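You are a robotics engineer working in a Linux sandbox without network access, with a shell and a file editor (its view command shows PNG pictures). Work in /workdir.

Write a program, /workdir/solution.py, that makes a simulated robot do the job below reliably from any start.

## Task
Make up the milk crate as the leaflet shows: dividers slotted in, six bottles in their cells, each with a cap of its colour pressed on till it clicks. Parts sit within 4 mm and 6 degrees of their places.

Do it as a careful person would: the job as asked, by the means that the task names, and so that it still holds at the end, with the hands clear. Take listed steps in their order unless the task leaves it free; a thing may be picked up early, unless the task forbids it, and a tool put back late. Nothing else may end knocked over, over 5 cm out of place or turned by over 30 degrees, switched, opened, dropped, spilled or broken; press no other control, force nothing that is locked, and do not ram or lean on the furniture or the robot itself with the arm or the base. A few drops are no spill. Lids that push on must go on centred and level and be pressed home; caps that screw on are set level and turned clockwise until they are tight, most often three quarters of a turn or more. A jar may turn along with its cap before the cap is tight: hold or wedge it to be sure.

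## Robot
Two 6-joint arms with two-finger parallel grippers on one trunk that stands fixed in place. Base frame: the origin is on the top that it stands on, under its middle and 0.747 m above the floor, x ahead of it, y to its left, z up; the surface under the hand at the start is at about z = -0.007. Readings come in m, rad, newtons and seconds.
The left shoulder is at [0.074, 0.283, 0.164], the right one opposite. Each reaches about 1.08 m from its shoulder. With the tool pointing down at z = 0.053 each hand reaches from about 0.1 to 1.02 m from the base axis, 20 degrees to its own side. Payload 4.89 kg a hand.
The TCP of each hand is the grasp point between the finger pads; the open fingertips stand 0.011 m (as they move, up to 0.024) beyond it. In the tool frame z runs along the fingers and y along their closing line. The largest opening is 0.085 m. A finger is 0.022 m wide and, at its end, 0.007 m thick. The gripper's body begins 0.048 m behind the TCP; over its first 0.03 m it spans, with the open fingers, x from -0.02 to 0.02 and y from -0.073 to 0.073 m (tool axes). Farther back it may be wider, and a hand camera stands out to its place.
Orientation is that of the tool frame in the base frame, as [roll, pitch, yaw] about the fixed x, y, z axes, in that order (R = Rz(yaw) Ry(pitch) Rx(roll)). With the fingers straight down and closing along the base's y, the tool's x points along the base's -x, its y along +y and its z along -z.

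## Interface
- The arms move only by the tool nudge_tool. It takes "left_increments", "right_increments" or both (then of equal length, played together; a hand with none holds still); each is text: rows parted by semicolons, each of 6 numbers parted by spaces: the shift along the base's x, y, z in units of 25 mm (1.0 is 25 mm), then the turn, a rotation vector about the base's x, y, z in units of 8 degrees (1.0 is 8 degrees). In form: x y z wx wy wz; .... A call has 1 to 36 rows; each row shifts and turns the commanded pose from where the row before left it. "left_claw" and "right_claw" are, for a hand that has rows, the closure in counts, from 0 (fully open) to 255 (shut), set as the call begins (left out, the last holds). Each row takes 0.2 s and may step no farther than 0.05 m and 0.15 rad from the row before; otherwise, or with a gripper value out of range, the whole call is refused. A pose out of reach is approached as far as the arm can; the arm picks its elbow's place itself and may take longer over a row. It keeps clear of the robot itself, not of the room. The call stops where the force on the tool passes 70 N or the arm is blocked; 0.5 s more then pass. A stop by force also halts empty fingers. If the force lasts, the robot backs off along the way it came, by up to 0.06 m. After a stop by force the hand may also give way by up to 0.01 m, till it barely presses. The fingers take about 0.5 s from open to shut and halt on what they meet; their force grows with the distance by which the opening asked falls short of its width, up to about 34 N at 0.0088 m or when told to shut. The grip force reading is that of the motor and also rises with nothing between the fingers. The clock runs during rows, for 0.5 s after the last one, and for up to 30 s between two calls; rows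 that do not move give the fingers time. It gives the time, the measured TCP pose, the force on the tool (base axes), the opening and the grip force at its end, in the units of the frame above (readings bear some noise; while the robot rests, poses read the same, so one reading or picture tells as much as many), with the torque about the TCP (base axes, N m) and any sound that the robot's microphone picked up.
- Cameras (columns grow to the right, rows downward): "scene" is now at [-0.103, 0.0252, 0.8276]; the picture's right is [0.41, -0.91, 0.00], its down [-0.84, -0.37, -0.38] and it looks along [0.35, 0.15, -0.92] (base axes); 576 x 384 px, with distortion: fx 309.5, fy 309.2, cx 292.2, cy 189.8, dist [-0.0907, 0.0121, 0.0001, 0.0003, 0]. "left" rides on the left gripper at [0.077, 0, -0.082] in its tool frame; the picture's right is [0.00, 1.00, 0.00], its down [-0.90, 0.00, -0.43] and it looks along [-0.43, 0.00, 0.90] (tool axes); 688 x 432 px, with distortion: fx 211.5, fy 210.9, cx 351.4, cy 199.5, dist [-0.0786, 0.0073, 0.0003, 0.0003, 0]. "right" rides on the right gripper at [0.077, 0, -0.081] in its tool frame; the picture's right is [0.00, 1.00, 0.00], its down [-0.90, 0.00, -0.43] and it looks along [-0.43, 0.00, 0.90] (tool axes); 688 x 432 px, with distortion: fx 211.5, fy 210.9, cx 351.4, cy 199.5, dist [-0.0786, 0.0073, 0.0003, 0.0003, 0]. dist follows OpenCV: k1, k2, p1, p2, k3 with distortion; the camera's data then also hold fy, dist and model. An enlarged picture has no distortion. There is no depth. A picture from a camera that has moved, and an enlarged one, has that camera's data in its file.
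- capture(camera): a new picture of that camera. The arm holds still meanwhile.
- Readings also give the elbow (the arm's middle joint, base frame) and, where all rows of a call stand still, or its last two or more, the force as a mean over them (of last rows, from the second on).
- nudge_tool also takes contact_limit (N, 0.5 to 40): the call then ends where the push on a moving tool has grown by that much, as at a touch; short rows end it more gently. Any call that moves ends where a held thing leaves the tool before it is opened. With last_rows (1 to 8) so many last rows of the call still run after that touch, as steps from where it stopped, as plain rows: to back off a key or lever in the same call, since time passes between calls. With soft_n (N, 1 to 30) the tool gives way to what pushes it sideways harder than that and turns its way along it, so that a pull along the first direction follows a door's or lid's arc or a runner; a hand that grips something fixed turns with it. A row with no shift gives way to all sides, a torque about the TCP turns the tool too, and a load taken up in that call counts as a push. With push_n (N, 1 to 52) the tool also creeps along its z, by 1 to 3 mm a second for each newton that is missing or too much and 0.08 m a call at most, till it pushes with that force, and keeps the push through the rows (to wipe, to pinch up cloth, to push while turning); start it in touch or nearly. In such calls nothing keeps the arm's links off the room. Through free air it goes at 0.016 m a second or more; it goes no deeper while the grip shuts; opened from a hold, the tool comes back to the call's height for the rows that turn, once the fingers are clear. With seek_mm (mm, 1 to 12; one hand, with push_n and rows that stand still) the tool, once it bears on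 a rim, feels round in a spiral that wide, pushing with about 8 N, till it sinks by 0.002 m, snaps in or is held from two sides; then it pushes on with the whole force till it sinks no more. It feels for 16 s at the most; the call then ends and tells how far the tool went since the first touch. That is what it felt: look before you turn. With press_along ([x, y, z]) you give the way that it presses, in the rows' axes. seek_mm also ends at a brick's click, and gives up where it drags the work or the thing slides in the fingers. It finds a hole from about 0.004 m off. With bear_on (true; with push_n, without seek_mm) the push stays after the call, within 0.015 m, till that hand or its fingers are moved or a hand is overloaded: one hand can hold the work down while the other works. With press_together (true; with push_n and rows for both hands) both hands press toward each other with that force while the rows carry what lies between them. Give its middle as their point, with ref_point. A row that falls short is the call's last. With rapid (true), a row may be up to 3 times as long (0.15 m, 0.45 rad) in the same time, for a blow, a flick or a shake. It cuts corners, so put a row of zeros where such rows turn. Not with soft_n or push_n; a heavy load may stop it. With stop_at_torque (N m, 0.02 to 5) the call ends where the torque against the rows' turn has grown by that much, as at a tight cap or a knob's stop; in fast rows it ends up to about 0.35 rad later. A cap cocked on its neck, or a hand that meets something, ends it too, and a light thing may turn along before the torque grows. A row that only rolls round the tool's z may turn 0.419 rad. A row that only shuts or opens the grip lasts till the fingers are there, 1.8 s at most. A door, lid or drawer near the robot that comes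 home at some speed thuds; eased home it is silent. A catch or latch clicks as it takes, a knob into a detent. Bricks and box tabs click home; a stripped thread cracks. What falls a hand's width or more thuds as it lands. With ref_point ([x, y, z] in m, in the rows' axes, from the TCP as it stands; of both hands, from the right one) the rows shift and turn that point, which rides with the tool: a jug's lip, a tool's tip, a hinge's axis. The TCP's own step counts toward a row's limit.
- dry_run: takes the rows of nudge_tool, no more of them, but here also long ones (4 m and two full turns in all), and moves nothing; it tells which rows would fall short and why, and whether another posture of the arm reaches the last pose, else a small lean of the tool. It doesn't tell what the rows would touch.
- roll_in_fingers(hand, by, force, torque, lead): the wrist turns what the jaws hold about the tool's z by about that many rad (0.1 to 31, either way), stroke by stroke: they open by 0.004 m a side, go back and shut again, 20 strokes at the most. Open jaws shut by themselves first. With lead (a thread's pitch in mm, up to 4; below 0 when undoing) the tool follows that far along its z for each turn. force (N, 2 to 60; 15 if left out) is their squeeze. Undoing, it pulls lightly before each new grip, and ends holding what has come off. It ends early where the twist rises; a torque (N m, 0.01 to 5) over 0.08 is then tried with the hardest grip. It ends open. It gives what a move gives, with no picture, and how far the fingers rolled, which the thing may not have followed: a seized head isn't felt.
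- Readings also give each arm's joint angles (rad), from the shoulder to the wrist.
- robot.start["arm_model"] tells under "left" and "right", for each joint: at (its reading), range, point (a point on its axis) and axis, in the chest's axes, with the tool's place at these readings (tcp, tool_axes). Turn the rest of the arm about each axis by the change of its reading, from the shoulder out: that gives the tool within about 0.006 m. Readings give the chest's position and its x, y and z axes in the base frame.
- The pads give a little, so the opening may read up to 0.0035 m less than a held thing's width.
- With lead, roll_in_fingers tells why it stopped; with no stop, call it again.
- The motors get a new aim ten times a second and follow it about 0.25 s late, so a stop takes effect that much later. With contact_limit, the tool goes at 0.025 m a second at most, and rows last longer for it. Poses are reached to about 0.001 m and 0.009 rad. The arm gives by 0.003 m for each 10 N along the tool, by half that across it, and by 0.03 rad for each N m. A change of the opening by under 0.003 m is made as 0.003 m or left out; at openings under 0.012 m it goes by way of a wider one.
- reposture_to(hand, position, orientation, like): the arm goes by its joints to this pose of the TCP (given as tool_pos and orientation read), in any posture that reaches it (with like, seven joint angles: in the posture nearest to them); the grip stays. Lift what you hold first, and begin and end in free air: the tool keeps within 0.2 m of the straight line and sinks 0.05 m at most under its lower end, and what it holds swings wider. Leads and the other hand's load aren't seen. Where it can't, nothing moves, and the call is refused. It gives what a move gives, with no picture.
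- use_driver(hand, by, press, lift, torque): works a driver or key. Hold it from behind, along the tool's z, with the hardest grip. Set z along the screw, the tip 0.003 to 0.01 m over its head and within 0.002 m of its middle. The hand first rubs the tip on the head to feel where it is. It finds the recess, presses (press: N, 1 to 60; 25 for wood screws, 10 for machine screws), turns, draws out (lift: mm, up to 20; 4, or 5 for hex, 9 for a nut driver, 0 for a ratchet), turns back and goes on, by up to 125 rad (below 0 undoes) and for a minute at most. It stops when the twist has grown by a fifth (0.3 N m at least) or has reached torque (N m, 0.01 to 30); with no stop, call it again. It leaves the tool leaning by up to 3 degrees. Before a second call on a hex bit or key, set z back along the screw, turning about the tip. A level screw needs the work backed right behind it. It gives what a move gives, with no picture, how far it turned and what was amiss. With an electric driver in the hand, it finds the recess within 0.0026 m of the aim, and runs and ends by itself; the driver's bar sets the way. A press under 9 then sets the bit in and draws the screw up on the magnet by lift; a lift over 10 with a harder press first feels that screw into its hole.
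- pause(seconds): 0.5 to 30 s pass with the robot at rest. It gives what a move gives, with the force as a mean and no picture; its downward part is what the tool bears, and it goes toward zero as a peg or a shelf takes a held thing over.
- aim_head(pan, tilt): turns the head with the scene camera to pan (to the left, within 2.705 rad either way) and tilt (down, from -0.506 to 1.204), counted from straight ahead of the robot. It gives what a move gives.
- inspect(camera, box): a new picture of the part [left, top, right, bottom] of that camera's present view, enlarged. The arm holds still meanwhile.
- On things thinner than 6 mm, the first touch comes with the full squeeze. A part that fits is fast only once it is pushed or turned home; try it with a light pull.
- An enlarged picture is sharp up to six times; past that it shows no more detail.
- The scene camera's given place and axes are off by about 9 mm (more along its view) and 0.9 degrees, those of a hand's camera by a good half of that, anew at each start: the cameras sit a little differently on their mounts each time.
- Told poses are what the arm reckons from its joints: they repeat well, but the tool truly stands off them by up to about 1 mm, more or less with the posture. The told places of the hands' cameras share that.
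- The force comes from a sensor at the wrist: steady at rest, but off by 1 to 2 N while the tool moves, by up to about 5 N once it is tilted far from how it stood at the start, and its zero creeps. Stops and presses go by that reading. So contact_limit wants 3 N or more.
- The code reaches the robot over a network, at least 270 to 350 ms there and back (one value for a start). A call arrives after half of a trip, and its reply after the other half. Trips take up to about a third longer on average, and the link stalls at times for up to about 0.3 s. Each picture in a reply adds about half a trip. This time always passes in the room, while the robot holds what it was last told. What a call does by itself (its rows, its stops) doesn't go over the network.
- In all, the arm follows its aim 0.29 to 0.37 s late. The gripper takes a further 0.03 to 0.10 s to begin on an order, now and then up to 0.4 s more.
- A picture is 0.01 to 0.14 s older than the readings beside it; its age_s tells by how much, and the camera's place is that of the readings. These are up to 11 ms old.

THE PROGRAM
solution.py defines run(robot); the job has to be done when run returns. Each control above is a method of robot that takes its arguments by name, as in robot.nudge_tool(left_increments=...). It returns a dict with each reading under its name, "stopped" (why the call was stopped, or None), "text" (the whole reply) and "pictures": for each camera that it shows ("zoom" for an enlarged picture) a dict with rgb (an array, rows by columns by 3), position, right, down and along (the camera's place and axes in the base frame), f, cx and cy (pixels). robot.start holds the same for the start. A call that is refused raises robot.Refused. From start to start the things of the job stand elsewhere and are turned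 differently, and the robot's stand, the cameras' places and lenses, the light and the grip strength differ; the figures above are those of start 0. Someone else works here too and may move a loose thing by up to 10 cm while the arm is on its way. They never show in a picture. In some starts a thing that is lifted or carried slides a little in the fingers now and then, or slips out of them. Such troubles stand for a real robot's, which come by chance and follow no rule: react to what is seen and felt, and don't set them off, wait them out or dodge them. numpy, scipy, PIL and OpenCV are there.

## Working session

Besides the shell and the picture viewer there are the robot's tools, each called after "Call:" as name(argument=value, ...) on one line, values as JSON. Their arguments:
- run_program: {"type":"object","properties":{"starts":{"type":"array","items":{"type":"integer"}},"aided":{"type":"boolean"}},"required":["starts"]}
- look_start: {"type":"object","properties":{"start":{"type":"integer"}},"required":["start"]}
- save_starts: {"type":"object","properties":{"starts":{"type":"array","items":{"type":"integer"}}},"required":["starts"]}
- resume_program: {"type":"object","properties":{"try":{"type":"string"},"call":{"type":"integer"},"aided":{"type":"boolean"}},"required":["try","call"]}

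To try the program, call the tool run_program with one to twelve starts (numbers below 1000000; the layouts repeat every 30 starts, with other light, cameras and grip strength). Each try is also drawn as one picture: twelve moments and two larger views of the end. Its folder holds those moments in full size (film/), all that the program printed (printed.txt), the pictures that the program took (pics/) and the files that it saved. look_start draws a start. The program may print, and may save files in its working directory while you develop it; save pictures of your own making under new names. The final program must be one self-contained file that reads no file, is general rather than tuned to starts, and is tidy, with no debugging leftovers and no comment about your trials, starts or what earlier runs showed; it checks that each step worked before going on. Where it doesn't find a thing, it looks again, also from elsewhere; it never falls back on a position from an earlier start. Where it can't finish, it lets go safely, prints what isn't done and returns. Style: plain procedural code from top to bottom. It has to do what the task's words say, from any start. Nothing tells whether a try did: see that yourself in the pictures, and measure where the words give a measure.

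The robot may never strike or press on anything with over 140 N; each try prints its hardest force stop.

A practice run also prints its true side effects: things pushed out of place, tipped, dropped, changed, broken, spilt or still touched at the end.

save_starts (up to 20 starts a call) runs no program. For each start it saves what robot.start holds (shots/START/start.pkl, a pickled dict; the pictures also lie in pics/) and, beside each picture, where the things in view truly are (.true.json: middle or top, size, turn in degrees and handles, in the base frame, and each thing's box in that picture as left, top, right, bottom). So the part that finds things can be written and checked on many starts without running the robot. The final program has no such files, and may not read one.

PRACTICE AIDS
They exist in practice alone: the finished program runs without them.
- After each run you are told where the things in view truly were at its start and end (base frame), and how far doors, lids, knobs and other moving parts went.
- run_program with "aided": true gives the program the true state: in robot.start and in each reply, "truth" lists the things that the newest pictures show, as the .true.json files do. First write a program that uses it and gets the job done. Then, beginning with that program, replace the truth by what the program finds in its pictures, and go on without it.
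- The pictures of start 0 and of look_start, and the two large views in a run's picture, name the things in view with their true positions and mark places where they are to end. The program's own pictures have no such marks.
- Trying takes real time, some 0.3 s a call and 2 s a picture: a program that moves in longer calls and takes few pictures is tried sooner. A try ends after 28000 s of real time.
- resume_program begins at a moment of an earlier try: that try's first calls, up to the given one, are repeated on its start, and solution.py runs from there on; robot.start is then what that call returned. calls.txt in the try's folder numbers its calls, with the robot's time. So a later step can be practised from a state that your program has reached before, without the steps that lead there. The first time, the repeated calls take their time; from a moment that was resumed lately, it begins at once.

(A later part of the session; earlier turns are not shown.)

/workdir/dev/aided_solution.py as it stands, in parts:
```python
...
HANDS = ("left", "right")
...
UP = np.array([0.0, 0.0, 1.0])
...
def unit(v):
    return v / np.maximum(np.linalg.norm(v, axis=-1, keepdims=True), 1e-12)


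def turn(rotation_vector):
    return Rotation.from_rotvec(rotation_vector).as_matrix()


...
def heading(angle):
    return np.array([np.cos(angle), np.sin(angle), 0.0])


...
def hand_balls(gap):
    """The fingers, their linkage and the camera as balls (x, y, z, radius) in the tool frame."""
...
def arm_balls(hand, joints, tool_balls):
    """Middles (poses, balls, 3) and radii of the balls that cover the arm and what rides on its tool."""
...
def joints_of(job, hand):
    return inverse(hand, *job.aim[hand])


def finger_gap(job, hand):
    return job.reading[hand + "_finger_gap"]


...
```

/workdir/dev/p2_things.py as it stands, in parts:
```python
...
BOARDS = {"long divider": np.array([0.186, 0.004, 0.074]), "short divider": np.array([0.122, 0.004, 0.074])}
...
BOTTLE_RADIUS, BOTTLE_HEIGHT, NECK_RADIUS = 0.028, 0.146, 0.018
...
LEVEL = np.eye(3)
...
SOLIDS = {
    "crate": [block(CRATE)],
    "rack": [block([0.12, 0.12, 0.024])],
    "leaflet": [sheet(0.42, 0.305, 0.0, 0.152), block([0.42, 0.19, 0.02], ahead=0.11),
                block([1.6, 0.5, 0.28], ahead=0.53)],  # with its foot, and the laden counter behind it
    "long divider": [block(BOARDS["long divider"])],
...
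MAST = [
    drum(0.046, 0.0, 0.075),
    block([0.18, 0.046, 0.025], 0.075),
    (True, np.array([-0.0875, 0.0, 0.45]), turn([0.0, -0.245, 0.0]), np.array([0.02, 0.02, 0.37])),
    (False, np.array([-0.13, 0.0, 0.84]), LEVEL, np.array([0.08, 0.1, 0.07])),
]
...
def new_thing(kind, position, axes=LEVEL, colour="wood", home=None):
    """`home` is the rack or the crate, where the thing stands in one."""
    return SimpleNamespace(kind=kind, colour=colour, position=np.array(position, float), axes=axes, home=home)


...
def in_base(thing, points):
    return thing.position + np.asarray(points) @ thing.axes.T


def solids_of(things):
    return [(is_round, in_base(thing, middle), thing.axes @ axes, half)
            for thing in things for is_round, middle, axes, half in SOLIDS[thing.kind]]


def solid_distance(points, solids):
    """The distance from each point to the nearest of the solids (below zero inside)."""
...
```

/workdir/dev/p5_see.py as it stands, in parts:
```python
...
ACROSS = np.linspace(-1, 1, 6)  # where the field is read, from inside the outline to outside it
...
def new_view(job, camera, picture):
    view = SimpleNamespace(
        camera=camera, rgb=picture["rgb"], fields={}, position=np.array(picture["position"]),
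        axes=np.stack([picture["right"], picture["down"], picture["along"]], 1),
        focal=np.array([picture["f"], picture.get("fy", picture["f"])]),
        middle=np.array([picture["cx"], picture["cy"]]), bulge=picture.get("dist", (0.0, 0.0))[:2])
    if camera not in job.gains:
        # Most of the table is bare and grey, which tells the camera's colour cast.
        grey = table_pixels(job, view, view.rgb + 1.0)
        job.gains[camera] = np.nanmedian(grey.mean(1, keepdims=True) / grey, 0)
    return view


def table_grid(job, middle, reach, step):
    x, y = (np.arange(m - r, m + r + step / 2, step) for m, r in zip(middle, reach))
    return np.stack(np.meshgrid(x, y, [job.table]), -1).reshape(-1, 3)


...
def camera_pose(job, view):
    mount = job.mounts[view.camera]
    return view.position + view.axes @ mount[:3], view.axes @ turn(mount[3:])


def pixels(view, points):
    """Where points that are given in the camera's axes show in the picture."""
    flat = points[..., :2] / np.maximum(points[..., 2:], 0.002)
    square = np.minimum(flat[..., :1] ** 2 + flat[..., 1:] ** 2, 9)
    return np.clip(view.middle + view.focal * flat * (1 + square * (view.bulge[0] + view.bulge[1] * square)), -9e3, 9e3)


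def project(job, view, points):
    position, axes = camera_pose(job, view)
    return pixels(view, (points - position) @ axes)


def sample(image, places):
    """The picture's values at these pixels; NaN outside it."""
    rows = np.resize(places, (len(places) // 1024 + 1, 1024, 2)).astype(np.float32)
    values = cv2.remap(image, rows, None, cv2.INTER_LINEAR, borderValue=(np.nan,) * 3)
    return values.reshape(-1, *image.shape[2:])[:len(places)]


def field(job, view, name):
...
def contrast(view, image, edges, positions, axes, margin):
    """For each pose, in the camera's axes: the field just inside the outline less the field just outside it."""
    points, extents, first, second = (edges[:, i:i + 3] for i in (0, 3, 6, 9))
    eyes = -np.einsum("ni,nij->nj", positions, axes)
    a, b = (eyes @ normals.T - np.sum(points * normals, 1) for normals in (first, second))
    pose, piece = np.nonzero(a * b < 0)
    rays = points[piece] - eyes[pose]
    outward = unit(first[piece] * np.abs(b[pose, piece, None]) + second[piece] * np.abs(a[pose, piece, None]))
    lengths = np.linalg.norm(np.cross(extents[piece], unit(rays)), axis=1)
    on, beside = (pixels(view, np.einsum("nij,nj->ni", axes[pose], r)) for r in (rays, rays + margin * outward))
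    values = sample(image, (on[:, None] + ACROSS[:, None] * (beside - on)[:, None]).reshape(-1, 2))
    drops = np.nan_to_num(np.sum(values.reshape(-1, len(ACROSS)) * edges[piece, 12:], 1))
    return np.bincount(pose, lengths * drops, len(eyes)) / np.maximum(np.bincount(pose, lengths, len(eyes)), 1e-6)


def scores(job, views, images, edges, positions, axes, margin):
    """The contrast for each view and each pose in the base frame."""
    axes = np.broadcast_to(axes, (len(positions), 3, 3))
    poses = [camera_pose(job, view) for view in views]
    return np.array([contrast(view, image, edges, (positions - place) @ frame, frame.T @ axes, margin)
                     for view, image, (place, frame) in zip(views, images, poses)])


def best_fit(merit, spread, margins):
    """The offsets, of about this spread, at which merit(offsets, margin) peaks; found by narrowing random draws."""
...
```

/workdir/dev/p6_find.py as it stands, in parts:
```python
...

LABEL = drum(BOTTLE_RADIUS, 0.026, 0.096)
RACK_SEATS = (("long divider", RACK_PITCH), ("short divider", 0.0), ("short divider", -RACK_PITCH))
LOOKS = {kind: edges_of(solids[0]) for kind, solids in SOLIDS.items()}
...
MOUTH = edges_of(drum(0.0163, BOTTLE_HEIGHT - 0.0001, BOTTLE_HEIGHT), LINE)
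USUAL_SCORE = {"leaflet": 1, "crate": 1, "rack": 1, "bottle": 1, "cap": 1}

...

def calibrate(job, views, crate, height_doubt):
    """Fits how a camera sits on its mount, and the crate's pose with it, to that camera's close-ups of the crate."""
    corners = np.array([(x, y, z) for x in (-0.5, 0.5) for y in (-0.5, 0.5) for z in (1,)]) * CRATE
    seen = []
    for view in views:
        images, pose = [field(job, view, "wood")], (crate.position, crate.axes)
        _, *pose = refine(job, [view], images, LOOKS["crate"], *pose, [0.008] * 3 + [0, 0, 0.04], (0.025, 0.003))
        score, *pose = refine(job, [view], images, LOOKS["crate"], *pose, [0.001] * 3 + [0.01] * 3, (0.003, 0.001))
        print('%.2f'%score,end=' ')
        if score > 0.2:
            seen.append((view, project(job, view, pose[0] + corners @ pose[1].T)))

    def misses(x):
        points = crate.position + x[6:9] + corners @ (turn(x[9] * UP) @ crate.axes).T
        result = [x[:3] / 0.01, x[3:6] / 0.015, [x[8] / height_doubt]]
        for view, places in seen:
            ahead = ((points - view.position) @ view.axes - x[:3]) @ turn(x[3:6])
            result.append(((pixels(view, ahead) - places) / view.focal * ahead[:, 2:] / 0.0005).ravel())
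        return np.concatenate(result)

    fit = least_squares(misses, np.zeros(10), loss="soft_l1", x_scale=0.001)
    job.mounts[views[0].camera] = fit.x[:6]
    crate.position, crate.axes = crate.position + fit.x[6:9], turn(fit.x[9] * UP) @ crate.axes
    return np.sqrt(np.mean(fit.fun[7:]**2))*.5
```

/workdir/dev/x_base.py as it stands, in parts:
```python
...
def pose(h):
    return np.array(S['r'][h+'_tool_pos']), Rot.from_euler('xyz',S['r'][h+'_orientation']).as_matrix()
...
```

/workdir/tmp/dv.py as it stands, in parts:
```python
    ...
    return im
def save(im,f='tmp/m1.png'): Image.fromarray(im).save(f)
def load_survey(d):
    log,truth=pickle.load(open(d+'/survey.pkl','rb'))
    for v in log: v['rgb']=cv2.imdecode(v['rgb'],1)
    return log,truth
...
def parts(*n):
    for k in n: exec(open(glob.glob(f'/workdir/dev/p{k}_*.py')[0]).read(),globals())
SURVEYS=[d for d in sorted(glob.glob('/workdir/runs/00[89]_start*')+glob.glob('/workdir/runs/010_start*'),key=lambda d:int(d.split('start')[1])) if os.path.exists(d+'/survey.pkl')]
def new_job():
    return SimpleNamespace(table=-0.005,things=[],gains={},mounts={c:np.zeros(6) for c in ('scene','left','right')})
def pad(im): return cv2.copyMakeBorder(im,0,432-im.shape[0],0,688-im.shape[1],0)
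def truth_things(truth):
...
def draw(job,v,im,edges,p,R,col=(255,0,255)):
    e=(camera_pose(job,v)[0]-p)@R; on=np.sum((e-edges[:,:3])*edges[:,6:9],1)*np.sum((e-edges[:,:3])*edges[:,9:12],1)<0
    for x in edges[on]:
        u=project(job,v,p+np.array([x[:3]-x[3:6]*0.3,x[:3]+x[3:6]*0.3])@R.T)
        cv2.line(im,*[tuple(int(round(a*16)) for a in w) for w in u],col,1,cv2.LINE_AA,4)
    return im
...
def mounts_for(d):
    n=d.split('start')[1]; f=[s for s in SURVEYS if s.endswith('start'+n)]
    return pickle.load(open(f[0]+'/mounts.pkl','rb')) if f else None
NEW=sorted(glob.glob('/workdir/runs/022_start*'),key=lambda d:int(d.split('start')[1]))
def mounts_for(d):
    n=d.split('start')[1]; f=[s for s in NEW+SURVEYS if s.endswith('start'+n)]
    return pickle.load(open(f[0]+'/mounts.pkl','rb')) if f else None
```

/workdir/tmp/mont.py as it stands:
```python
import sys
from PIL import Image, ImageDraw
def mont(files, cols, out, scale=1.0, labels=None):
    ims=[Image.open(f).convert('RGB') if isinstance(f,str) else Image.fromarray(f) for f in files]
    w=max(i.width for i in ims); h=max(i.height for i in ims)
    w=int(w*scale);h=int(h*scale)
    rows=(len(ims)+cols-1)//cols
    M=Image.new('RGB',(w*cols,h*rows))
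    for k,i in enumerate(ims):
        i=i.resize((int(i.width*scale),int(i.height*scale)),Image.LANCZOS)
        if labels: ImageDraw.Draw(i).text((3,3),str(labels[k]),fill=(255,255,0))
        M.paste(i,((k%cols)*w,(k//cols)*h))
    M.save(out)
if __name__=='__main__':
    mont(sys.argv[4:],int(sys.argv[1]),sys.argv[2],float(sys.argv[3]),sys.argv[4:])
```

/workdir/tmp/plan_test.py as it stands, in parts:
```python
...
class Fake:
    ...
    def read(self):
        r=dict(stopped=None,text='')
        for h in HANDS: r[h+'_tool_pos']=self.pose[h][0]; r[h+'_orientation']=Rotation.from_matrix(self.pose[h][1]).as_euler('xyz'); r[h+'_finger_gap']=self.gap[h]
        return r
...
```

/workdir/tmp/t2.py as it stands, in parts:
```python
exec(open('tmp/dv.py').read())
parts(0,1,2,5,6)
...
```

```bash
cd /workdir && python - <<'E'
s=open('dev/p6_find.py').read()
a=s.index('USUAL_SCORE = '); b=s.index('def calibrate')
s=s[:a]+'''USUAL_SCORE = {"leaflet": 0.35, "crate": 0.75, "rack": 0.4, "bottle": 0.65, "cap": 0.85, **dict.fromkeys(BOARDS, 0.8)}


def attitudes(kind):
    """The ways that a thing can rest on the table, as (offset of its frame, axes)."""
    count = {"leaflet": 48, "rack": 24, "crate": 12, "bottle": 1, "cap": 1}.get(kind, 0)
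    ways = [(np.zeros(3), turn(i * 2 * np.pi / max(count, 24) * UP)) for i in range(count)]
    if kind == "leaflet":
        return [(offset, axes) for offset, axes in ways if axes[0, 1] > 0.45]
    if kind == "bottle" or kind in BOARDS:
        _, middle, _, half = LABEL if kind == "bottle" else SOLIDS[kind][0]
        lying = turn(np.arange(12)[:, None] * np.pi / 12 * UP) @ turn([np.pi / 2, 0.0, 0.0])
        ways += [(half[1] * UP - axes @ middle, axes) for axes in lying]
    return ways


def unexplained(job, view, colour, but=None):
    """The field of a colour, without what the known things account for."""
    image = field(job, view, colour).copy()
    for thing in job.things:
        if thing is not but and thing.colour == colour:
            corners = project(job, view, in_base(thing, LOOKS[thing.kind][:, :3] + 0.003 * LOOKS[thing.kind][:, 6:9]))
            cv2.fillConvexPoly(image, cv2.convexHull(corners.round().astype(np.int32)), np.nan)
    return image


def mouths(job, view, places):
    """How clearly a bottle's mouth, a thin dark ring, shows near each place at a standing bottle's height."""
    step = 0.002
    if "mouths" not in view.fields:
        grid = table_grid(job, TABLE_MIDDLE, TABLE_REACH, step)
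        light = cv2.GaussianBlur(np.log(view.rgb.mean(2, dtype=np.float32) + 10), (0, 0), 0.6)
        flat = sample(light, project(job, view, grid + BOTTLE_HEIGHT * UP)).reshape(-1, len(np.unique(grid[:, 0])))
        rings = 0
        for angle in np.arange(20) * np.pi / 10:
            inside, on, outside = (np.roll(flat, np.round(radius / step * heading(angle)[:2]).astype(int), (1, 0))
                                   for radius in (0.0115, 0.0163, 0.021))
            rings += np.nan_to_num(np.clip((np.minimum(inside, outside) - on) / 0.12, -0.5, 1)) / 20
        view.fields["mouths"] = np.mean([cv2.dilate(rings, np.ones((n, n))) for n in (3, 5, 7, 11)], 0)
    return sample(view.fields["mouths"], (places[:, :2] - TABLE_MIDDLE + TABLE_REACH) / step)


def pooled(by_view):
    """A thing may be hidden in many views, so only the better third of them counts."""
    return np.sort(np.nan_to_num(by_view), 0)[-(len(by_view) // 3 + 1):].mean(0)


def likeness(job, views, images, kind, positions, axes, margin=0.015):
    """How well the views show such a thing at each position: about 1 where it is there."""
    result = pooled(scores(job, views, images, LOOKS[kind], positions, axes, margin)) / USUAL_SCORE[kind]
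    if kind == "bottle" and axes[2, 2] > 0.9:
        return 0.9 * result + 0.6 * pooled([mouths(job, view, positions) for view in views])
    return result


def candidates(job, views, images, kind, colour, places):
    """The few poses on the table that best suit a thing of this kind."""
    found, kept = [], []
    spread = [cv2.blur(cv2.dilate(np.nan_to_num(image), np.ones((5, 5))), (9, 9)) for image in images]
    for offset, axes in attitudes(kind):
        middles = places + offset + axes @ LOOKS[kind][:, :3].mean(0)
        hints = pooled([sample(image, project(job, view, middles)) for view, image in zip(views, spread)])
        likely = places[np.argsort(-hints)[:2000 if colour in ("wood", "paper") else 300]]
        merit = likeness(job, views, images, kind, likely + offset, axes, 0.02)
        found += [(merit[i], likely[i], offset, axes) for i in np.argsort(-merit)[:100]]
    for _, place, offset, axes in sorted(found, key=lambda pose: -pose[0]):
        if len(kept) < 8 and all(np.linalg.norm(place - other) > 0.035 for other, _ in kept):
            kept.append((place, new_thing(kind, place + offset, axes, colour)))
    return [thing for _, thing in kept]


def refine(job, views, images, edges, position, axes, spread, margins):
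    """The score and the pose of the best fit near this pose; `spread` tells how far it may shift and turn."""
    pivot = axes @ edges[:, :3].mean(0)

    def poses(offsets):
        turns = turn(offsets[..., 3:])
        return position + offsets[..., :3] + pivot - turns @ pivot, turns @ axes

    offset, score = best_fit(lambda offsets, margin: scores(job, views, images, edges, *poses(offsets), margin).mean(0),
                             spread, margins)
    return score, *poses(offset)


def find(job, views, colour, kinds, places, least=0.4):
    """Adds to the known things those of these kinds that the views show at one of the places, the clearest first."""
    kinds, images = list(kinds), [unexplained(job, view, colour) for view in views]
    places = places[solid_distance(places + 0.03 * UP, solids_of(job.things) + MAST) > 0.01]
    options = [thing for kind in set(kinds) for thing in candidates(job, views, images, kind, colour, places)]
    while options:
        merits = [likeness(job, views, images, thing.kind, thing.position[None], thing.axes)[0] for thing in options]
        if max(merits) < least:
            break
        thing = options[np.argmax(merits)]
        _, thing.position, thing.axes = refine(job, views, images, LOOKS[thing.kind], thing.position, thing.axes,
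                                               [0.004, 0.004, 0, 0, 0, 0.1], (0.015, 0.008))
        thing.merit=max(merits)
        job.things.append(thing)
        kinds.remove(thing.kind)
        images = [unexplained(job, view, colour) for view in views]
        options = [other for other in options if other.kind in kinds and
                   solid_distance(middle_of(other), solids_of([thing])) > 0.012]


'''+s[b:]
s=s.replace("        print('%.2f'%score,end=' ')\n","")
s=s.replace("LABEL = drum","TABLE_MIDDLE, TABLE_REACH = np.array([0.25, 0.0]), np.array([0.5, 0.8])\nLABEL = drum")
open('dev/p6_find.py','w').write(s)
s=open('dev/p2_things.py').read()
s=s.replace('''def solids_of(things):''','''def middle_of(thing):
    return in_base(thing, SOLIDS[thing.kind][0][1])


def solids_of(things):''')
open('dev/p2_things.py','w').write(s)
E
cat > tmp/t1.py <<'E'
exec(open('tmp/dv.py').read())
parts(0,1,2,5,6)
import time
mode=sys.argv[2]; ims=[]
SET=SURVEYS if mode=='old' else NEW
for d in (SET[int(sys.argv[1])::2] if len(sys.argv)<4 else [s for s in SET if s.split('start')[1] in sys.argv[3:]]):
    log,truth=load_survey(d); job=new_job(); T=truth_things(truth); t0=time.time()
    if mode!='A': job.mounts=mounts_for(d); job.table=T[0].position[2]
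    V=[new_view(job,v['camera'],v) for v in log if v['tag']!='S' and (v['tag'] in 'AB' or mode!='A' and 'dist' in v and v['camera']!='scene')]
    out=d[-7:]
    for col,kinds in (('paper',['leaflet']),('wood',['crate']),('wood',['rack']))+tuple((c,['cap','bottle']*3) for c in('red','green','blue')):
        G=table_grid(job,(0.45,0),(0.25,0.4),0.015) if col=='paper' else table_grid(job,(0.35,0),(0.3,0.55),0.015) if col=='wood' else table_grid(job,(0.25,0),(0.5,0.75),0.008)
        n=len(job.things); find(job,V[:3] if len(kinds)==1 else V,col,kinds,G,0.2); out+=' |'
        for o in job.things[n:]:
            tt=[t for t in T if t.kind==o.kind and t.colour==col and (t.tilt>45)==(o.axes[2,2]<.5)]
            if o.kind=='rack': D=[t for t in T if 'divider' in t.kind]; tt=[new_thing('rack',np.mean([t.position for t in D],0),D[0].axes)]
            e=min([np.linalg.norm((in_base(o,[0,0,.073])-in_base(t,[0,0,.073]))[:2])*1000 for t in tt]+[999])
            out+=' %s%.2f(%s)'%(o.kind[:1] if o.axes[2,2]>.5 else 'L',o.merit,'-' if col=='paper' else 'X' if 30<e else round(e))
    print(out.replace('0.','.'),'%.0fs'%(time.time()-t0),flush=True)
    if len(sys.argv)>3:
        for v in V[:1]+V[3:8]:
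            im=v.rgb.copy()
            for o in job.things: draw(job,v,im,LOOKS[o.kind],o.position,o.axes,(255,0,255) if o.kind=='cap' else (0,255,255))
            ims.append(pad(im))
if ims: mont(ims,3,'tmp/m1.png',0.9)
E
cat > tmp/two.sh <<'E'
export OMP_NUM_THREADS=1 OPENBLAS_NUM_THREADS=1; f=$1; shift; python $f 0 "$@" > tmp/o1.txt 2>&1 & python $f 1 "$@" > tmp/o2.txt 2>&1; wait; cat tmp/o1.txt tmp/o2.txt
E
sh tmp/two.sh tmp/t1.py A; sh tmp/two.sh tmp/t1.py all
```

```text
_start0 | l.92(-) | c.95(9) | r.88(2) | c.98(4) c.97(5) b.84(7) b.74(4) | c1.02(6) c.87(3) b.62(5) b.59(4) | c1.04(6) c.95(2) b.94(5) b.60(8) 25s
_start4 | l1.04(-) | c.70(12) | r.98(10) | L1.00(20) c.99(5) c.96(3) b.80(23) | c.92(5) c.86(4) b.55(6) b.52(5) | c1.01(4) c.94(2) b.67(7) b.52(1) 24s
_start7 | l.89(-) | c.93(9) | r.78(12) | c1.04(8) b1.01(8) c.99(8) b.74(8) c.54(X) | c.98(9) b.86(10) b.86(11) c.68(9) | c1.03(8) c1.03(9) b1.00(9) b.90(6) 23s
start11 | l.86(-) | c.85(11) | r.76(5) | c1.00(7) c.97(9) b.94(5) L.82(X) | c.91(7) c.91(7) b.71(8) b.71(8) | c1.02(7) c.99(6) b.75(6) c.69(X) 24s
start25 | l.86(-) | c.87(2) | r.84(9) | b.98(7) c.86(6) c.84(7) b.83(4) b.21(X) | c.88(8) c.82(9) b.78(8) b.43(7) | c.96(3) c.85(6) b.79(5) b.78(4) 23s
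start36 | l1.00(-) | c.69(3) | r1.06(4) | c1.01(2) c1.00(4) b.95(4) b.94(4) | c.99(3) b.93(3) b.77(0) c.75(3) | c1.08(2) c.99(2) b.91(2) L.82(3) 24s
_start2 | l1.00(-) | c.88(5) | r1.05(7) | b1.07(4) c1.03(7) c1.02(4) c.49(X) L.39(X) | c1.05(8) c.98(6) b.80(2) b.59(4) c.27(X) | c1.05(9) c1.03(7) b.82(4) b.61(4) c.29(X) 25s
_start5 | l.95(-) | c.89(1) | r.89(4) | b1.16(1) b1.00(4) c.99(3) c.97(2) | c1.01(3) c.99(1) b.85(6) b.82(7) | b1.05(5) c1.03(2) c.98(3) b.86(4) 24s
start10 | l.95(-) | c.87(4) | r.82(6) | c1.03(4) c1.00(4) b.98(3) b.91(5) c.59(X) | c1.03(5) c.99(4) b.71(3) b.71(7) | c1.03(5) b1.01(3) c.95(6) b.91(5) 23s
start16 | l.41(-) | c.58(12) | r.57(11) | c.99(3) b.91(7) b.81(8) c.77(3) | c.83(17) c.68(4) b.68(9) b.39(7) | c.91(3) b.71(3) b.71(1) c.68(13) 24s
start29 | l.70(-) | c.75(6) | r.72(9) | b1.18(5) c1.03(5) b.86(6) c.65(2) | c1.00(8) c.88(5) b.65(5) c.61(X) b.34(13) | b.95(5) c.87(2) c.84(3) b.83(5) 24s
start45 | l.90(-) | c.98(8) | r.89(6) | c1.06(6) L1.06(27) c.95(3) b.82(9) | c1.02(6) c.90(4) c.69(X) L.69(X) b.43(11) | c.97(5) c.96(5) b.85(7) L.79(X) 24s
_start0 | l.78(-) | c.96(2) | r.77(2) | c1.12(1) c1.09(1) b1.04(1) b.62(2) c.41(X) | c1.03(1) b1.01(1) c.80(2) b.57(2) | c1.14(1) b1.06(0) c1.03(1) b.61(1) 33s
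_start4 | l1.10(-) | c.74(1) | r.87(1) | c1.15(1) c1.09(1) L.79(23) b.65(2) | c1.06(0) b1.06(1) c.99(1) b.85(1) | c1.13(1) c1.09(1) b1.08(1) b.86(0) 31s
_start7 | l.98(-) | c1.05(2) | r.74(5) | b1.20(1) b1.15(1) c1.08(2) c1.05(1) | b1.21(1) c1.08(3) c1.05(2) b.89(2) | b1.27(1) b1.21(1) c1.08(3) c1.03(3) 31s
start11 | l1.22(-) | c.94(3) | r.95(1) | b1.21(1) c1.11(1) b1.05(1) c.99(2) b.30(X) | c1.08(2) c1.06(2) b.98(1) b.87(1) | c1.12(1) c1.06(1) b1.05(2) b1.03(1) 33s
start25 | l.77(-) | c.87(1) | r.90(4) | b1.35(1) b1.12(2) c1.07(1) c1.06(2) c.43(X) | c1.09(2) c1.06(3) b.88(3) b.77(4) | b1.04(2) c1.01(1) b1.01(3) c.99(2) 31s
start36 | l1.02(-) | c.72(1) | r1.02(3) | b1.23(2) b1.13(2) c1.08(2) c1.00(2) | c1.07(1) c.95(1) b.85(1) b.78(1) | b1.16(2) c1.12(1) c1.08(2) L.74(2) 31s
_start2 | l.89(-) | c.82(3) | r1.02(2) | c1.15(3) b1.13(1) c1.05(2) b.53(1) c.46(X) | c1.06(3) c1.02(3) b.73(3) b.48(2) | b1.15(0) c1.13(0) c1.05(2) b.63(2) 29s
_start5 | l.83(-) | c.91(2) | r.83(1) | b1.34(1) c1.10(2) c1.10(1) b1.06(2) | b1.14(2) c1.09(0) c1.06(1) b.90(4) | b1.19(3) c1.13(1) b1.10(2) c.96(1) 30s
start10 | l1.19(-) | c.95(1) | r.80(1) | b1.37(2) c1.14(0) c1.12(1) b.93(1) | c1.10(2) c1.02(1) b.95(1) b.89(3) | b1.27(1) c1.09(2) c1.05(1) b.88(1) 31s
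start16 | l.74(-) | c.66(12) | r.61(11) | b1.18(1) b1.18(3) c1.06(1) c1.03(2) | c1.03(2) c.93(3) b.82(2) b.68(1) | c1.13(2) b1.11(0) c1.08(1) b.95(3) 31s
start29 | l.90(-) | c.78(2) | r.62(21) | b1.30(1) b1.22(1) c1.06(1) c.99(1) c.46(X) | c1.08(2) b.99(3) c.82(2) b.59(3) | b1.30(1) c1.15(2) b1.12(1) c1.05(1) 32s
start45 | l.88(-) | c.95(1) | r.84(26) | c1.08(2) c1.06(2) L.98(23) b.73(2) | c1.06(1) c1.05(1) b.91(1) b.64(2) | c1.15(1) c1.09(1) b1.07(2) b1.00(1) 31s
```

```bash
cd /workdir && python - <<'E'
s=open('dev/p5_see.py').read()
s=s.replace('''    if camera not in job.gains:''','''    view.hidden = robot_shadow(job, view)
    if camera not in job.gains:''')
s=s.replace('''def table_grid(''','''def robot_shadow(job, view):
    """A picture that is NaN where the robot stands in the view and zero elsewhere."""
    image = np.zeros(view.rgb.shape[:2], np.float32)
    balls = [(middle + share * half.max() * axes[:, np.argmax(half)], np.median(half))
             for _, middle, axes, half in MAST[1:3] for share in np.linspace(-0.9, 0.9, 30)] + [(0.04 * UP, 0.05)]
    for hand in HANDS:
        middles, radii, links = arm_balls(hand, joints_of(job, hand), hand_balls(finger_gap(job, hand)))
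        balls += [*zip(middles[0], 0.9 * radii), *((np.r_[links[0][0][0, :2], z], 0.07) for z in (0.02, 0.1, 0.18))]
    position, axes = camera_pose(job, view)
    circle = np.array([heading(angle) for angle in np.arange(10) * np.pi / 5])
    for middle, radius in balls:
        ahead = (middle - position) @ axes
        if ahead[2] > radius:
            blot_out(image, pixels(view, ahead + radius * unit(np.cross(ahead, circle))))
    return image


def blot_out(image, corners):
    cv2.fillConvexPoly(image, cv2.convexHull(corners.round().astype(np.int32)), np.nan)


def table_grid(''')
s=s.replace('''    """For each pose, in the camera's axes: the field just inside the outline less the field just outside it."""''','''    """For each pose, in the camera's axes: how well the field suits the outline, and what share of that is seen."""''')
s=s.replace('''    drops = np.nan_to_num(np.sum(values.reshape(-1, len(ACROSS)) * edges[piece, 12:], 1))
    return np.bincount(pose, lengths * drops, len(eyes)) / np.maximum(np.bincount(pose, lengths, len(eyes)), 1e-6)
''','''    drops = np.sum(values.reshape(-1, len(ACROSS)) * edges[piece, 12:], 1)
    shares = lengths / np.bincount(pose, lengths, len(eyes))[pose]
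    return [np.bincount(pose, shares * part, len(eyes)) for part in (np.nan_to_num(drops), np.isfinite(drops))]
''')
s=s.replace('''    """The contrast for each view and each pose in the base frame."""''','''    """For each pose in the base frame: the contrast along all that the views see of its outline."""''')
s=s.replace('''    return np.array([contrast(view, image, edges, (positions - place) @ frame, frame.T @ axes, margin)
                     for view, image, (place, frame) in zip(views, images, poses)])
''','''    total, seen = np.sum([contrast(view, image, edges, (positions - place) @ frame, frame.T @ axes, margin)
                          for view, image, (place, frame) in zip(views, images, poses)], 0)
    return pooled(total, seen, len(views))


def pooled(total, seen, count):
    """A mean over what was seen in so many views, drawn toward zero where that is little."""
    return total / (0.85 * seen + 0.15 * count)
''')
open('dev/p5_see.py','w').write(s)
s=open('dev/p6_find.py').read()
a=s.index('def unexplained'); b=s.index('def mouths')
s=s[:a]+'''def unexplained(job, views, colour, but=None):
    """The fields of a colour, without what the robot and the known things cover."""
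    images = [field(job, view, colour) + view.hidden for view in views]
    for thing in job.things:
        if but is None or but is not thing and but is not thing.home:
            edges = LOOKS[thing.kind]
            for view, image in zip(views, images):
                blot_out(image, project(job, view, in_base(thing, edges[:, :3] + 0.002 * edges[:, 6:9])))
    return images


'''+s[b:]
a=s.index('def pooled'); b=s.index('def refine')
s=s[:a]+'''def likeness(job, views, images, kind, positions, axes, margin=0.012):
    """How well the views show such a thing at each position: about 1 where it is there."""
    result = scores(job, views, images, LOOKS[kind], positions, axes, margin) / USUAL_SCORE[kind]
    if kind == "bottle" and axes[2, 2] > 0.9:
        rings = [mouths(job, view, positions) for view in views]
        return 0.9 * result + 0.6 * pooled(np.nansum(rings, 0), np.isfinite(rings).sum(0), len(views))
    return result


def candidates(job, views, images, kind, colour, places):
    """The few poses on the table that best suit a thing of this kind."""
    found, kept = [], []
    middles = places + {"cap": 0.01, "bottle": 0.04, "crate": 0.05, "rack": 0.02}.get(kind, 0) * UP
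    hints = [sample(cv2.blur(cv2.dilate(np.nan_to_num(image), np.ones((5, 5))), (9, 9)) + 0 * image,
                    project(job, view, middles)) for view, image in zip(views, images)]
    hints = pooled(np.nansum(hints, 0), np.isfinite(hints).sum(0), len(views))
    places = places[np.argsort(-hints)[:1500 if colour in ("wood", "paper") else 200]]
    for offset, axes in attitudes(kind):
        merit = likeness(job, views, images, kind, places + offset, axes, 0.018)
        found += [(merit[i], places[i], offset, axes) for i in np.argsort(-merit)[:100]]
    for _, place, offset, axes in sorted(found, key=lambda pose: -pose[0]):
        if len(kept) < 8 and all(np.linalg.norm(place - other) > 0.035 for other, _ in kept):
            kept.append((place, new_thing(kind, place + offset, axes, colour)))
    return [thing for _, thing in kept]


'''+s[b:]
s=s.replace("*poses(offsets), margin).mean(0),","*poses(offsets), margin),")
s=s.replace("[unexplained(job, view, colour) for view in views]","unexplained(job, views, colour)")
s=s.replace('''    return sample(view.fields["mouths"], (places[:, :2] - TABLE_MIDDLE + TABLE_REACH) / step)''','''    return (sample(view.fields["mouths"], (places[:, :2] - TABLE_MIDDLE + TABLE_REACH) / step) +
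            sample(view.hidden, project(job, view, places + BOTTLE_HEIGHT * UP)))''')
open('dev/p6_find.py','w').write(s)
s=open('tmp/t1.py').read()
s=s.replace("parts(0,1,2,5,6)","parts(0,1,2,3,4,5,6)").replace("new_view(job,v['camera'],v)","mkview(job,v)").replace("(0.5,0.75),0.008","(0.5,0.75),0.01")
open('tmp/t1.py','w').write(s)
E
cat >> tmp/dv.py <<'E'
def mkview(job,v):
    job.aim=dict(v['tool']); job.reading={h+'_finger_gap':v['gap'][h] for h in v['gap']}
    return new_view(job,v['camera'],v)
E
sh tmp/two.sh tmp/t1.py A; sh tmp/two.sh tmp/t1.py all
```

```text
_start0 | l.76(-) | c.78(10) | r.71(2) | c.78(4) c.78(3) b.59(7) b.41(4) | c.72(6) c.67(4) b.39(4) b.30(9) | c.75(2) c.72(6) b.54(4) b.27(9) 19s
_start4 | l.85(-) | c.58(12) | r.60(10) | L.85(21) c.71(4) c.71(5) b.65(20) | c.53(4) c.49(4) b.36(7) b.33(5) | c.76(4) c.56(4) b.34(1) b.31(7) 19s
_start7 | l.74(-) | c.80(9) | r.61(13) | c.79(8) c.74(9) b.70(7) b.63(8) | c.68(9) c.53(10) b.50(9) b.43(11) | c.82(8) b.71(6) c.66(9) b.57(9) 19s
start11 | l.77(-) | c.60(12) | r.59(5) | c.69(7) b.65(5) L.52(X) c.48(9) | c.64(7) c.60(7) b.43(7) b.39(8) | c.75(6) c.64(7) b.46(6) b.45(9) 18s
start25 | l.80(-) | c.79(2) | r.59(9) | c.59(7) c.51(6) b.50(7) b.47(4) | c.65(8) c.48(9) b.41(8) b.23(7) | c.68(4) c.65(6) b.51(4) b.46(6) 19s
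start36 | l.88(-) | c.62(3) | r.85(4) | c.89(2) c.73(5) b.51(4) L.43(X) | c.85(5) b.48(1) c.47(3) b.46(3) | c.89(3) c.74(2) L.56(2) b.54(2) 19s
_start2 | l.80(-) | c.78(5) | r.86(7) | c.79(7) c.77(3) b.75(4) L.32(X) | c.77(8) c.66(5) b.42(2) b.40(5) | c.81(9) c.80(7) b.53(5) b.51(4) 19s
_start5 | l.92(-) | c.75(1) | r.80(3) | c.88(3) c.79(3) b.80(1) b.63(4) | c.69(1) c.68(3) b.58(5) b.49(8) | c.91(2) c.85(1) b.67(5) b.55(4) 19s
start10 | l.66(-) | c.66(4) | r.62(6) | c.78(4) c.74(4) b.63(3) b.52(5) | c.80(5) c.78(5) b.39(2) b.38(6) | c.80(6) c.71(5) b.67(3) b.55(6) 19s
start16 | l.32(-) | c.52(13) | r.49(3) | c.74(3) b.50(7) c.50(5) b.39(8) | c.53(3) c.49(7) b.33(8) | c.55(5) c.46(12) b.39(4) b.31(4) 18s
start29 | l.48(-) | c.63(6) | r.59(9) | c.78(5) b.58(5) b.46(6) c.38(4) c.27(X) | c.70(8) c.63(7) b.50(7) b.35(5) | c.51(2) c.47(1) b.45(5) b.41(5) 18s
start45 | l.75(-) | c.75(8) | r.68(6) | c.80(6) L.76(28) c.66(3) b.46(9) c.20(X) | c.75(6) c.57(4) b.41(11) L.36(X) | c.69(5) c.65(5) b.58(7) b.40(5) 19s
_start0 | l.71(-) | c.71(2) | r.70(2) | c.87(1) c.86(1) b.72(1) b.37(2) | c.58(1) b.57(2) c.47(2) b.38(3) | c.89(1) c.81(1) b.73(0) b.46(1) 25s
_start4 | l.91(-) | c.63(1) | r.65(1) | c.98(1) c.85(1) b.57(2) L.51(23) | c.82(0) b.69(1) c.65(1) b.54(1) | c.82(1) c.76(1) b.64(1) b.63(1) 25s
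_start7 | l.91(-) | c.87(2) | r.65(5) | c.97(1) c.96(2) b.86(1) b.82(1) | c.79(3) c.75(2) b.72(1) b.59(3) | b.85(2) c.84(3) c.71(3) b.66(1) 25s
start11 | l1.09(-) | c.80(3) | r.87(1) | b.94(1) c.93(1) b.83(1) c.72(2) | c.93(2) c.92(2) b.64(1) b.50(1) | c.93(1) c.90(1) b.73(0) b.58(2) 25s
start25 | l.80(-) | c.75(1) | r.62(4) | c.92(2) b.87(1) b.83(2) c.78(1) | c.86(2) c.76(4) b.57(3) b.44(4) | c.87(1) c.82(2) b.68(3) b.66(2) 25s
start36 | l.97(-) | c.66(1) | r.83(3) | c.92(2) b.89(2) c.73(2) b.70(2) | c.91(2) c.71(1) b.63(1) b.61(1) | c1.02(1) b.83(1) c.81(2) L.59(2) 24s
_start2 | l.57(-) | c.70(3) | r.74(2) | c.81(2) c.80(3) b.76(1) b.42(1) | c.77(3) c.75(3) b.42(3) b.26(3) | c.92(1) c.83(2) b.73(0) b.43(3) 22s
_start5 | l.83(-) | c.73(2) | r.66(1) | c.97(2) c.91(1) b.93(1) b.72(2) | b.79(2) c.78(0) c.74(1) b.58(4) | c.89(1) c.86(1) b.71(2) b.69(3) 25s
start10 | l1.07(-) | c.75(1) | r.61(1) | b.94(2) c.94(0) c.92(2) b.58(1) | c.91(1) c.83(2) b.54(3) b.54(2) | c.84(1) c.82(1) b.80(1) b.63(1) 25s
start16 | l.66(-) | c.53(13) | r.61(11) | c.86(2) b.81(3) c.78(1) b.71(1) | c.70(2) c.68(2) b.55(2) b.35(1) | c.84(1) c.81(1) b.63(3) b.62(1) 25s
start29 | l.62(-) | c.65(4) | r.45(3) | b.84(1) c.80(1) b.74(1) c.67(1) | c.89(2) b.63(2) c.60(1) b.53(3) | c.86(1) b.79(1) c.78(2) b.67(0) 25s
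start45 | l.80(-) | c.69(0) | r.68(26) | c.93(1) c.75(2) L.61(23) b.51(2) | c.84(1) c.80(1) b.66(1) b.51(2) | c.83(1) c.80(1) b.75(0) b.68(1) 24s
```

```bash
cd /workdir && cat > tmp/a.py <<'E'
exec(open('tmp/dv.py').read())
parts(0,1,2,3,4,5,6)
ims=[]
for d in (NEW[1],NEW[7]):
    log,truth=load_survey(d); job=new_job(); T=truth_things(truth); job.mounts=mounts_for(d); job.table=T[0].position[2]
    V=[mkview(job,v) for v in log if v['tag']!='S' and (v['tag'] in 'AB' or 'dist' in v and v['camera']!='scene')]
    G=table_grid(job,(0.2,0.1),(.344,.432),0.002)
    R=np.array([mouths(job,v,G) for v in V]); m=pooled(np.nansum(R,0),np.isfinite(R).sum(0),len(V)).reshape(433,345)
    ims.append(pad(np.repeat(np.clip(m*300,0,255).astype(np.uint8)[:432,:,None],3,2)))
    for v in V[:1]+V[3:7]: ims.append(pad((v.rgb*np.where(np.isnan(v.hidden)[...,None],[1,.6,1],1)).astype(np.uint8)))
    for t in T:
        if t.kind=='bottle':
            print(t.colour,t.position,np.array([mouths(job,v,t.position[None])[0] for v in V]).round(1)); print('      ',np.array([scores(job,[v],[field(job,v,t.colour)+v.hidden],LOOKS['bottle'],t.position[None],LEVEL,.012)[0] for v in V]).round(2))
mont(ims,3,'tmp/m1.png',0.9)
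E
python tmp/a.py
```

```text
blue [-0.059  0.251 -0.004] [0.  nan nan nan nan 0.5 0.3 nan nan nan nan 0.4 0. ]
       [0.11 0.   0.   0.   0.05 0.49 0.42 0.   0.   0.   0.   0.38 0.  ]
blue [ 0.102 -0.172 -0.004] [-0.1  0.2  nan  nan  0.4  0.   0.8  nan  1.   0.7  nan  0.9  0. ]
       [0.1  0.53 0.   0.46 0.37 0.23 0.38 0.51 0.33 0.52 0.56 0.3  0.51]
green [ 0.213  0.22  -0.004] [-0.2  0.7  nan  nan  nan  0.6  0.   nan  nan  nan  nan  0.5 -0.1]
       [0.08 0.17 0.   0.25 0.06 0.2  0.14 0.   0.   0.   0.09 0.2  0.  ]
green [ 0.057  0.105 -0.004] [ 0.1  nan  nan  nan  0.5 -0.2  0.1  nan  nan  nan  nan  0.1 -0.1]
       [-0.    0.41  0.    0.27  0.17  0.34  0.32  0.    0.    0.    0.27  0.32  0.41]
red [-0.088 -0.045 -0.004] [-0.2  nan  nan  nan  nan  nan  0.5  nan  nan  nan  nan  nan  nan]
       [0.   0.   0.   0.   0.18 0.   0.48 0.   0.44 0.   0.   0.53 0.48]
red [ 0.247  0.112 -0.004] [-0.2  1.   nan  nan  0.6  0.5  0.   nan  nan  nan  0.1  0.5  0.2]
       [0.12 0.42 0.62 0.   0.1  0.6  0.47 0.   0.57 0.   0.57 0.52 0.63]
blue [ 0.35   0.005 -0.005] [-0.   0.8  nan  0.   0.9  0.2 -0.2  0.8  0.7  nan  0.2  0.7  0.1  0.6  0.9  0.   0.3  0.8  1. ]
       [0.22 0.38 0.   0.   0.32 0.27 0.41 0.43 0.15 0.46 0.47 0.3  0.39 0.53 0.38 0.37 0.4  0.15 0.41]
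blue [ 0.218  0.337 -0.005] [0.  0.9 nan 0.8 nan nan nan nan nan nan nan 0.3 0.  0.2 0.9 nan nan nan nan]
       [0.17 0.35 0.   0.09 0.   0.   0.33 0.   0.   0.   0.   0.44 0.26 0.58 0.51 0.21 0.   0.56 0.  ]
green [ 0.248  0.149 -0.005] [ 0.   0.6  nan  0.7  0.1  nan -0.1  nan  nan  nan  nan  0.1 -0.2  0.5  1.   0.5  nan  1.   0.6]
       [0.18 0.   0.   0.03 0.2  0.   0.16 0.   0.   0.   0.37 0.32 0.45 0.04 0.3  0.24 0.52 0.38 0.5 ]
green [ 0.354  0.164 -0.005] [-0.   0.6  nan  0.7 -0.   nan  0.1  nan  nan  nan -0.   0.4 -0.1  nan  nan  nan  nan  nan  nan]
       [0.15 0.15 0.   0.14 0.   0.11 0.3  0.   0.   0.   0.06 0.45 0.28 0.56 0.39 0.   0.   0.52 0.05]
red [ 0.032  0.154 -0.005] [ 0.1  1.   nan  0.6  nan  nan  nan  nan  nan  nan  nan  0.1 -0.1  0.3  0.9  nan  nan  0.8  0.6]
       [0.2  0.53 0.   0.55 0.   0.   0.   0.   0.   0.   0.31 0.49 0.6  0.54 0.58 0.39 0.48 0.54 0.55]
red [ 0.224  0.045 -0.005] [ 0.1  0.8  nan  0.5  0.9  nan -0.   nan  nan  nan  nan  0.6  nan  0.6  0.7  0.3  nan  0.9  0.5]
       [0.29 0.31 0.   0.44 0.11 0.   0.49 0.   0.67 0.   0.61 0.48 0.56 0.62 0.52 0.63 0.65 0.52 0.55]
```

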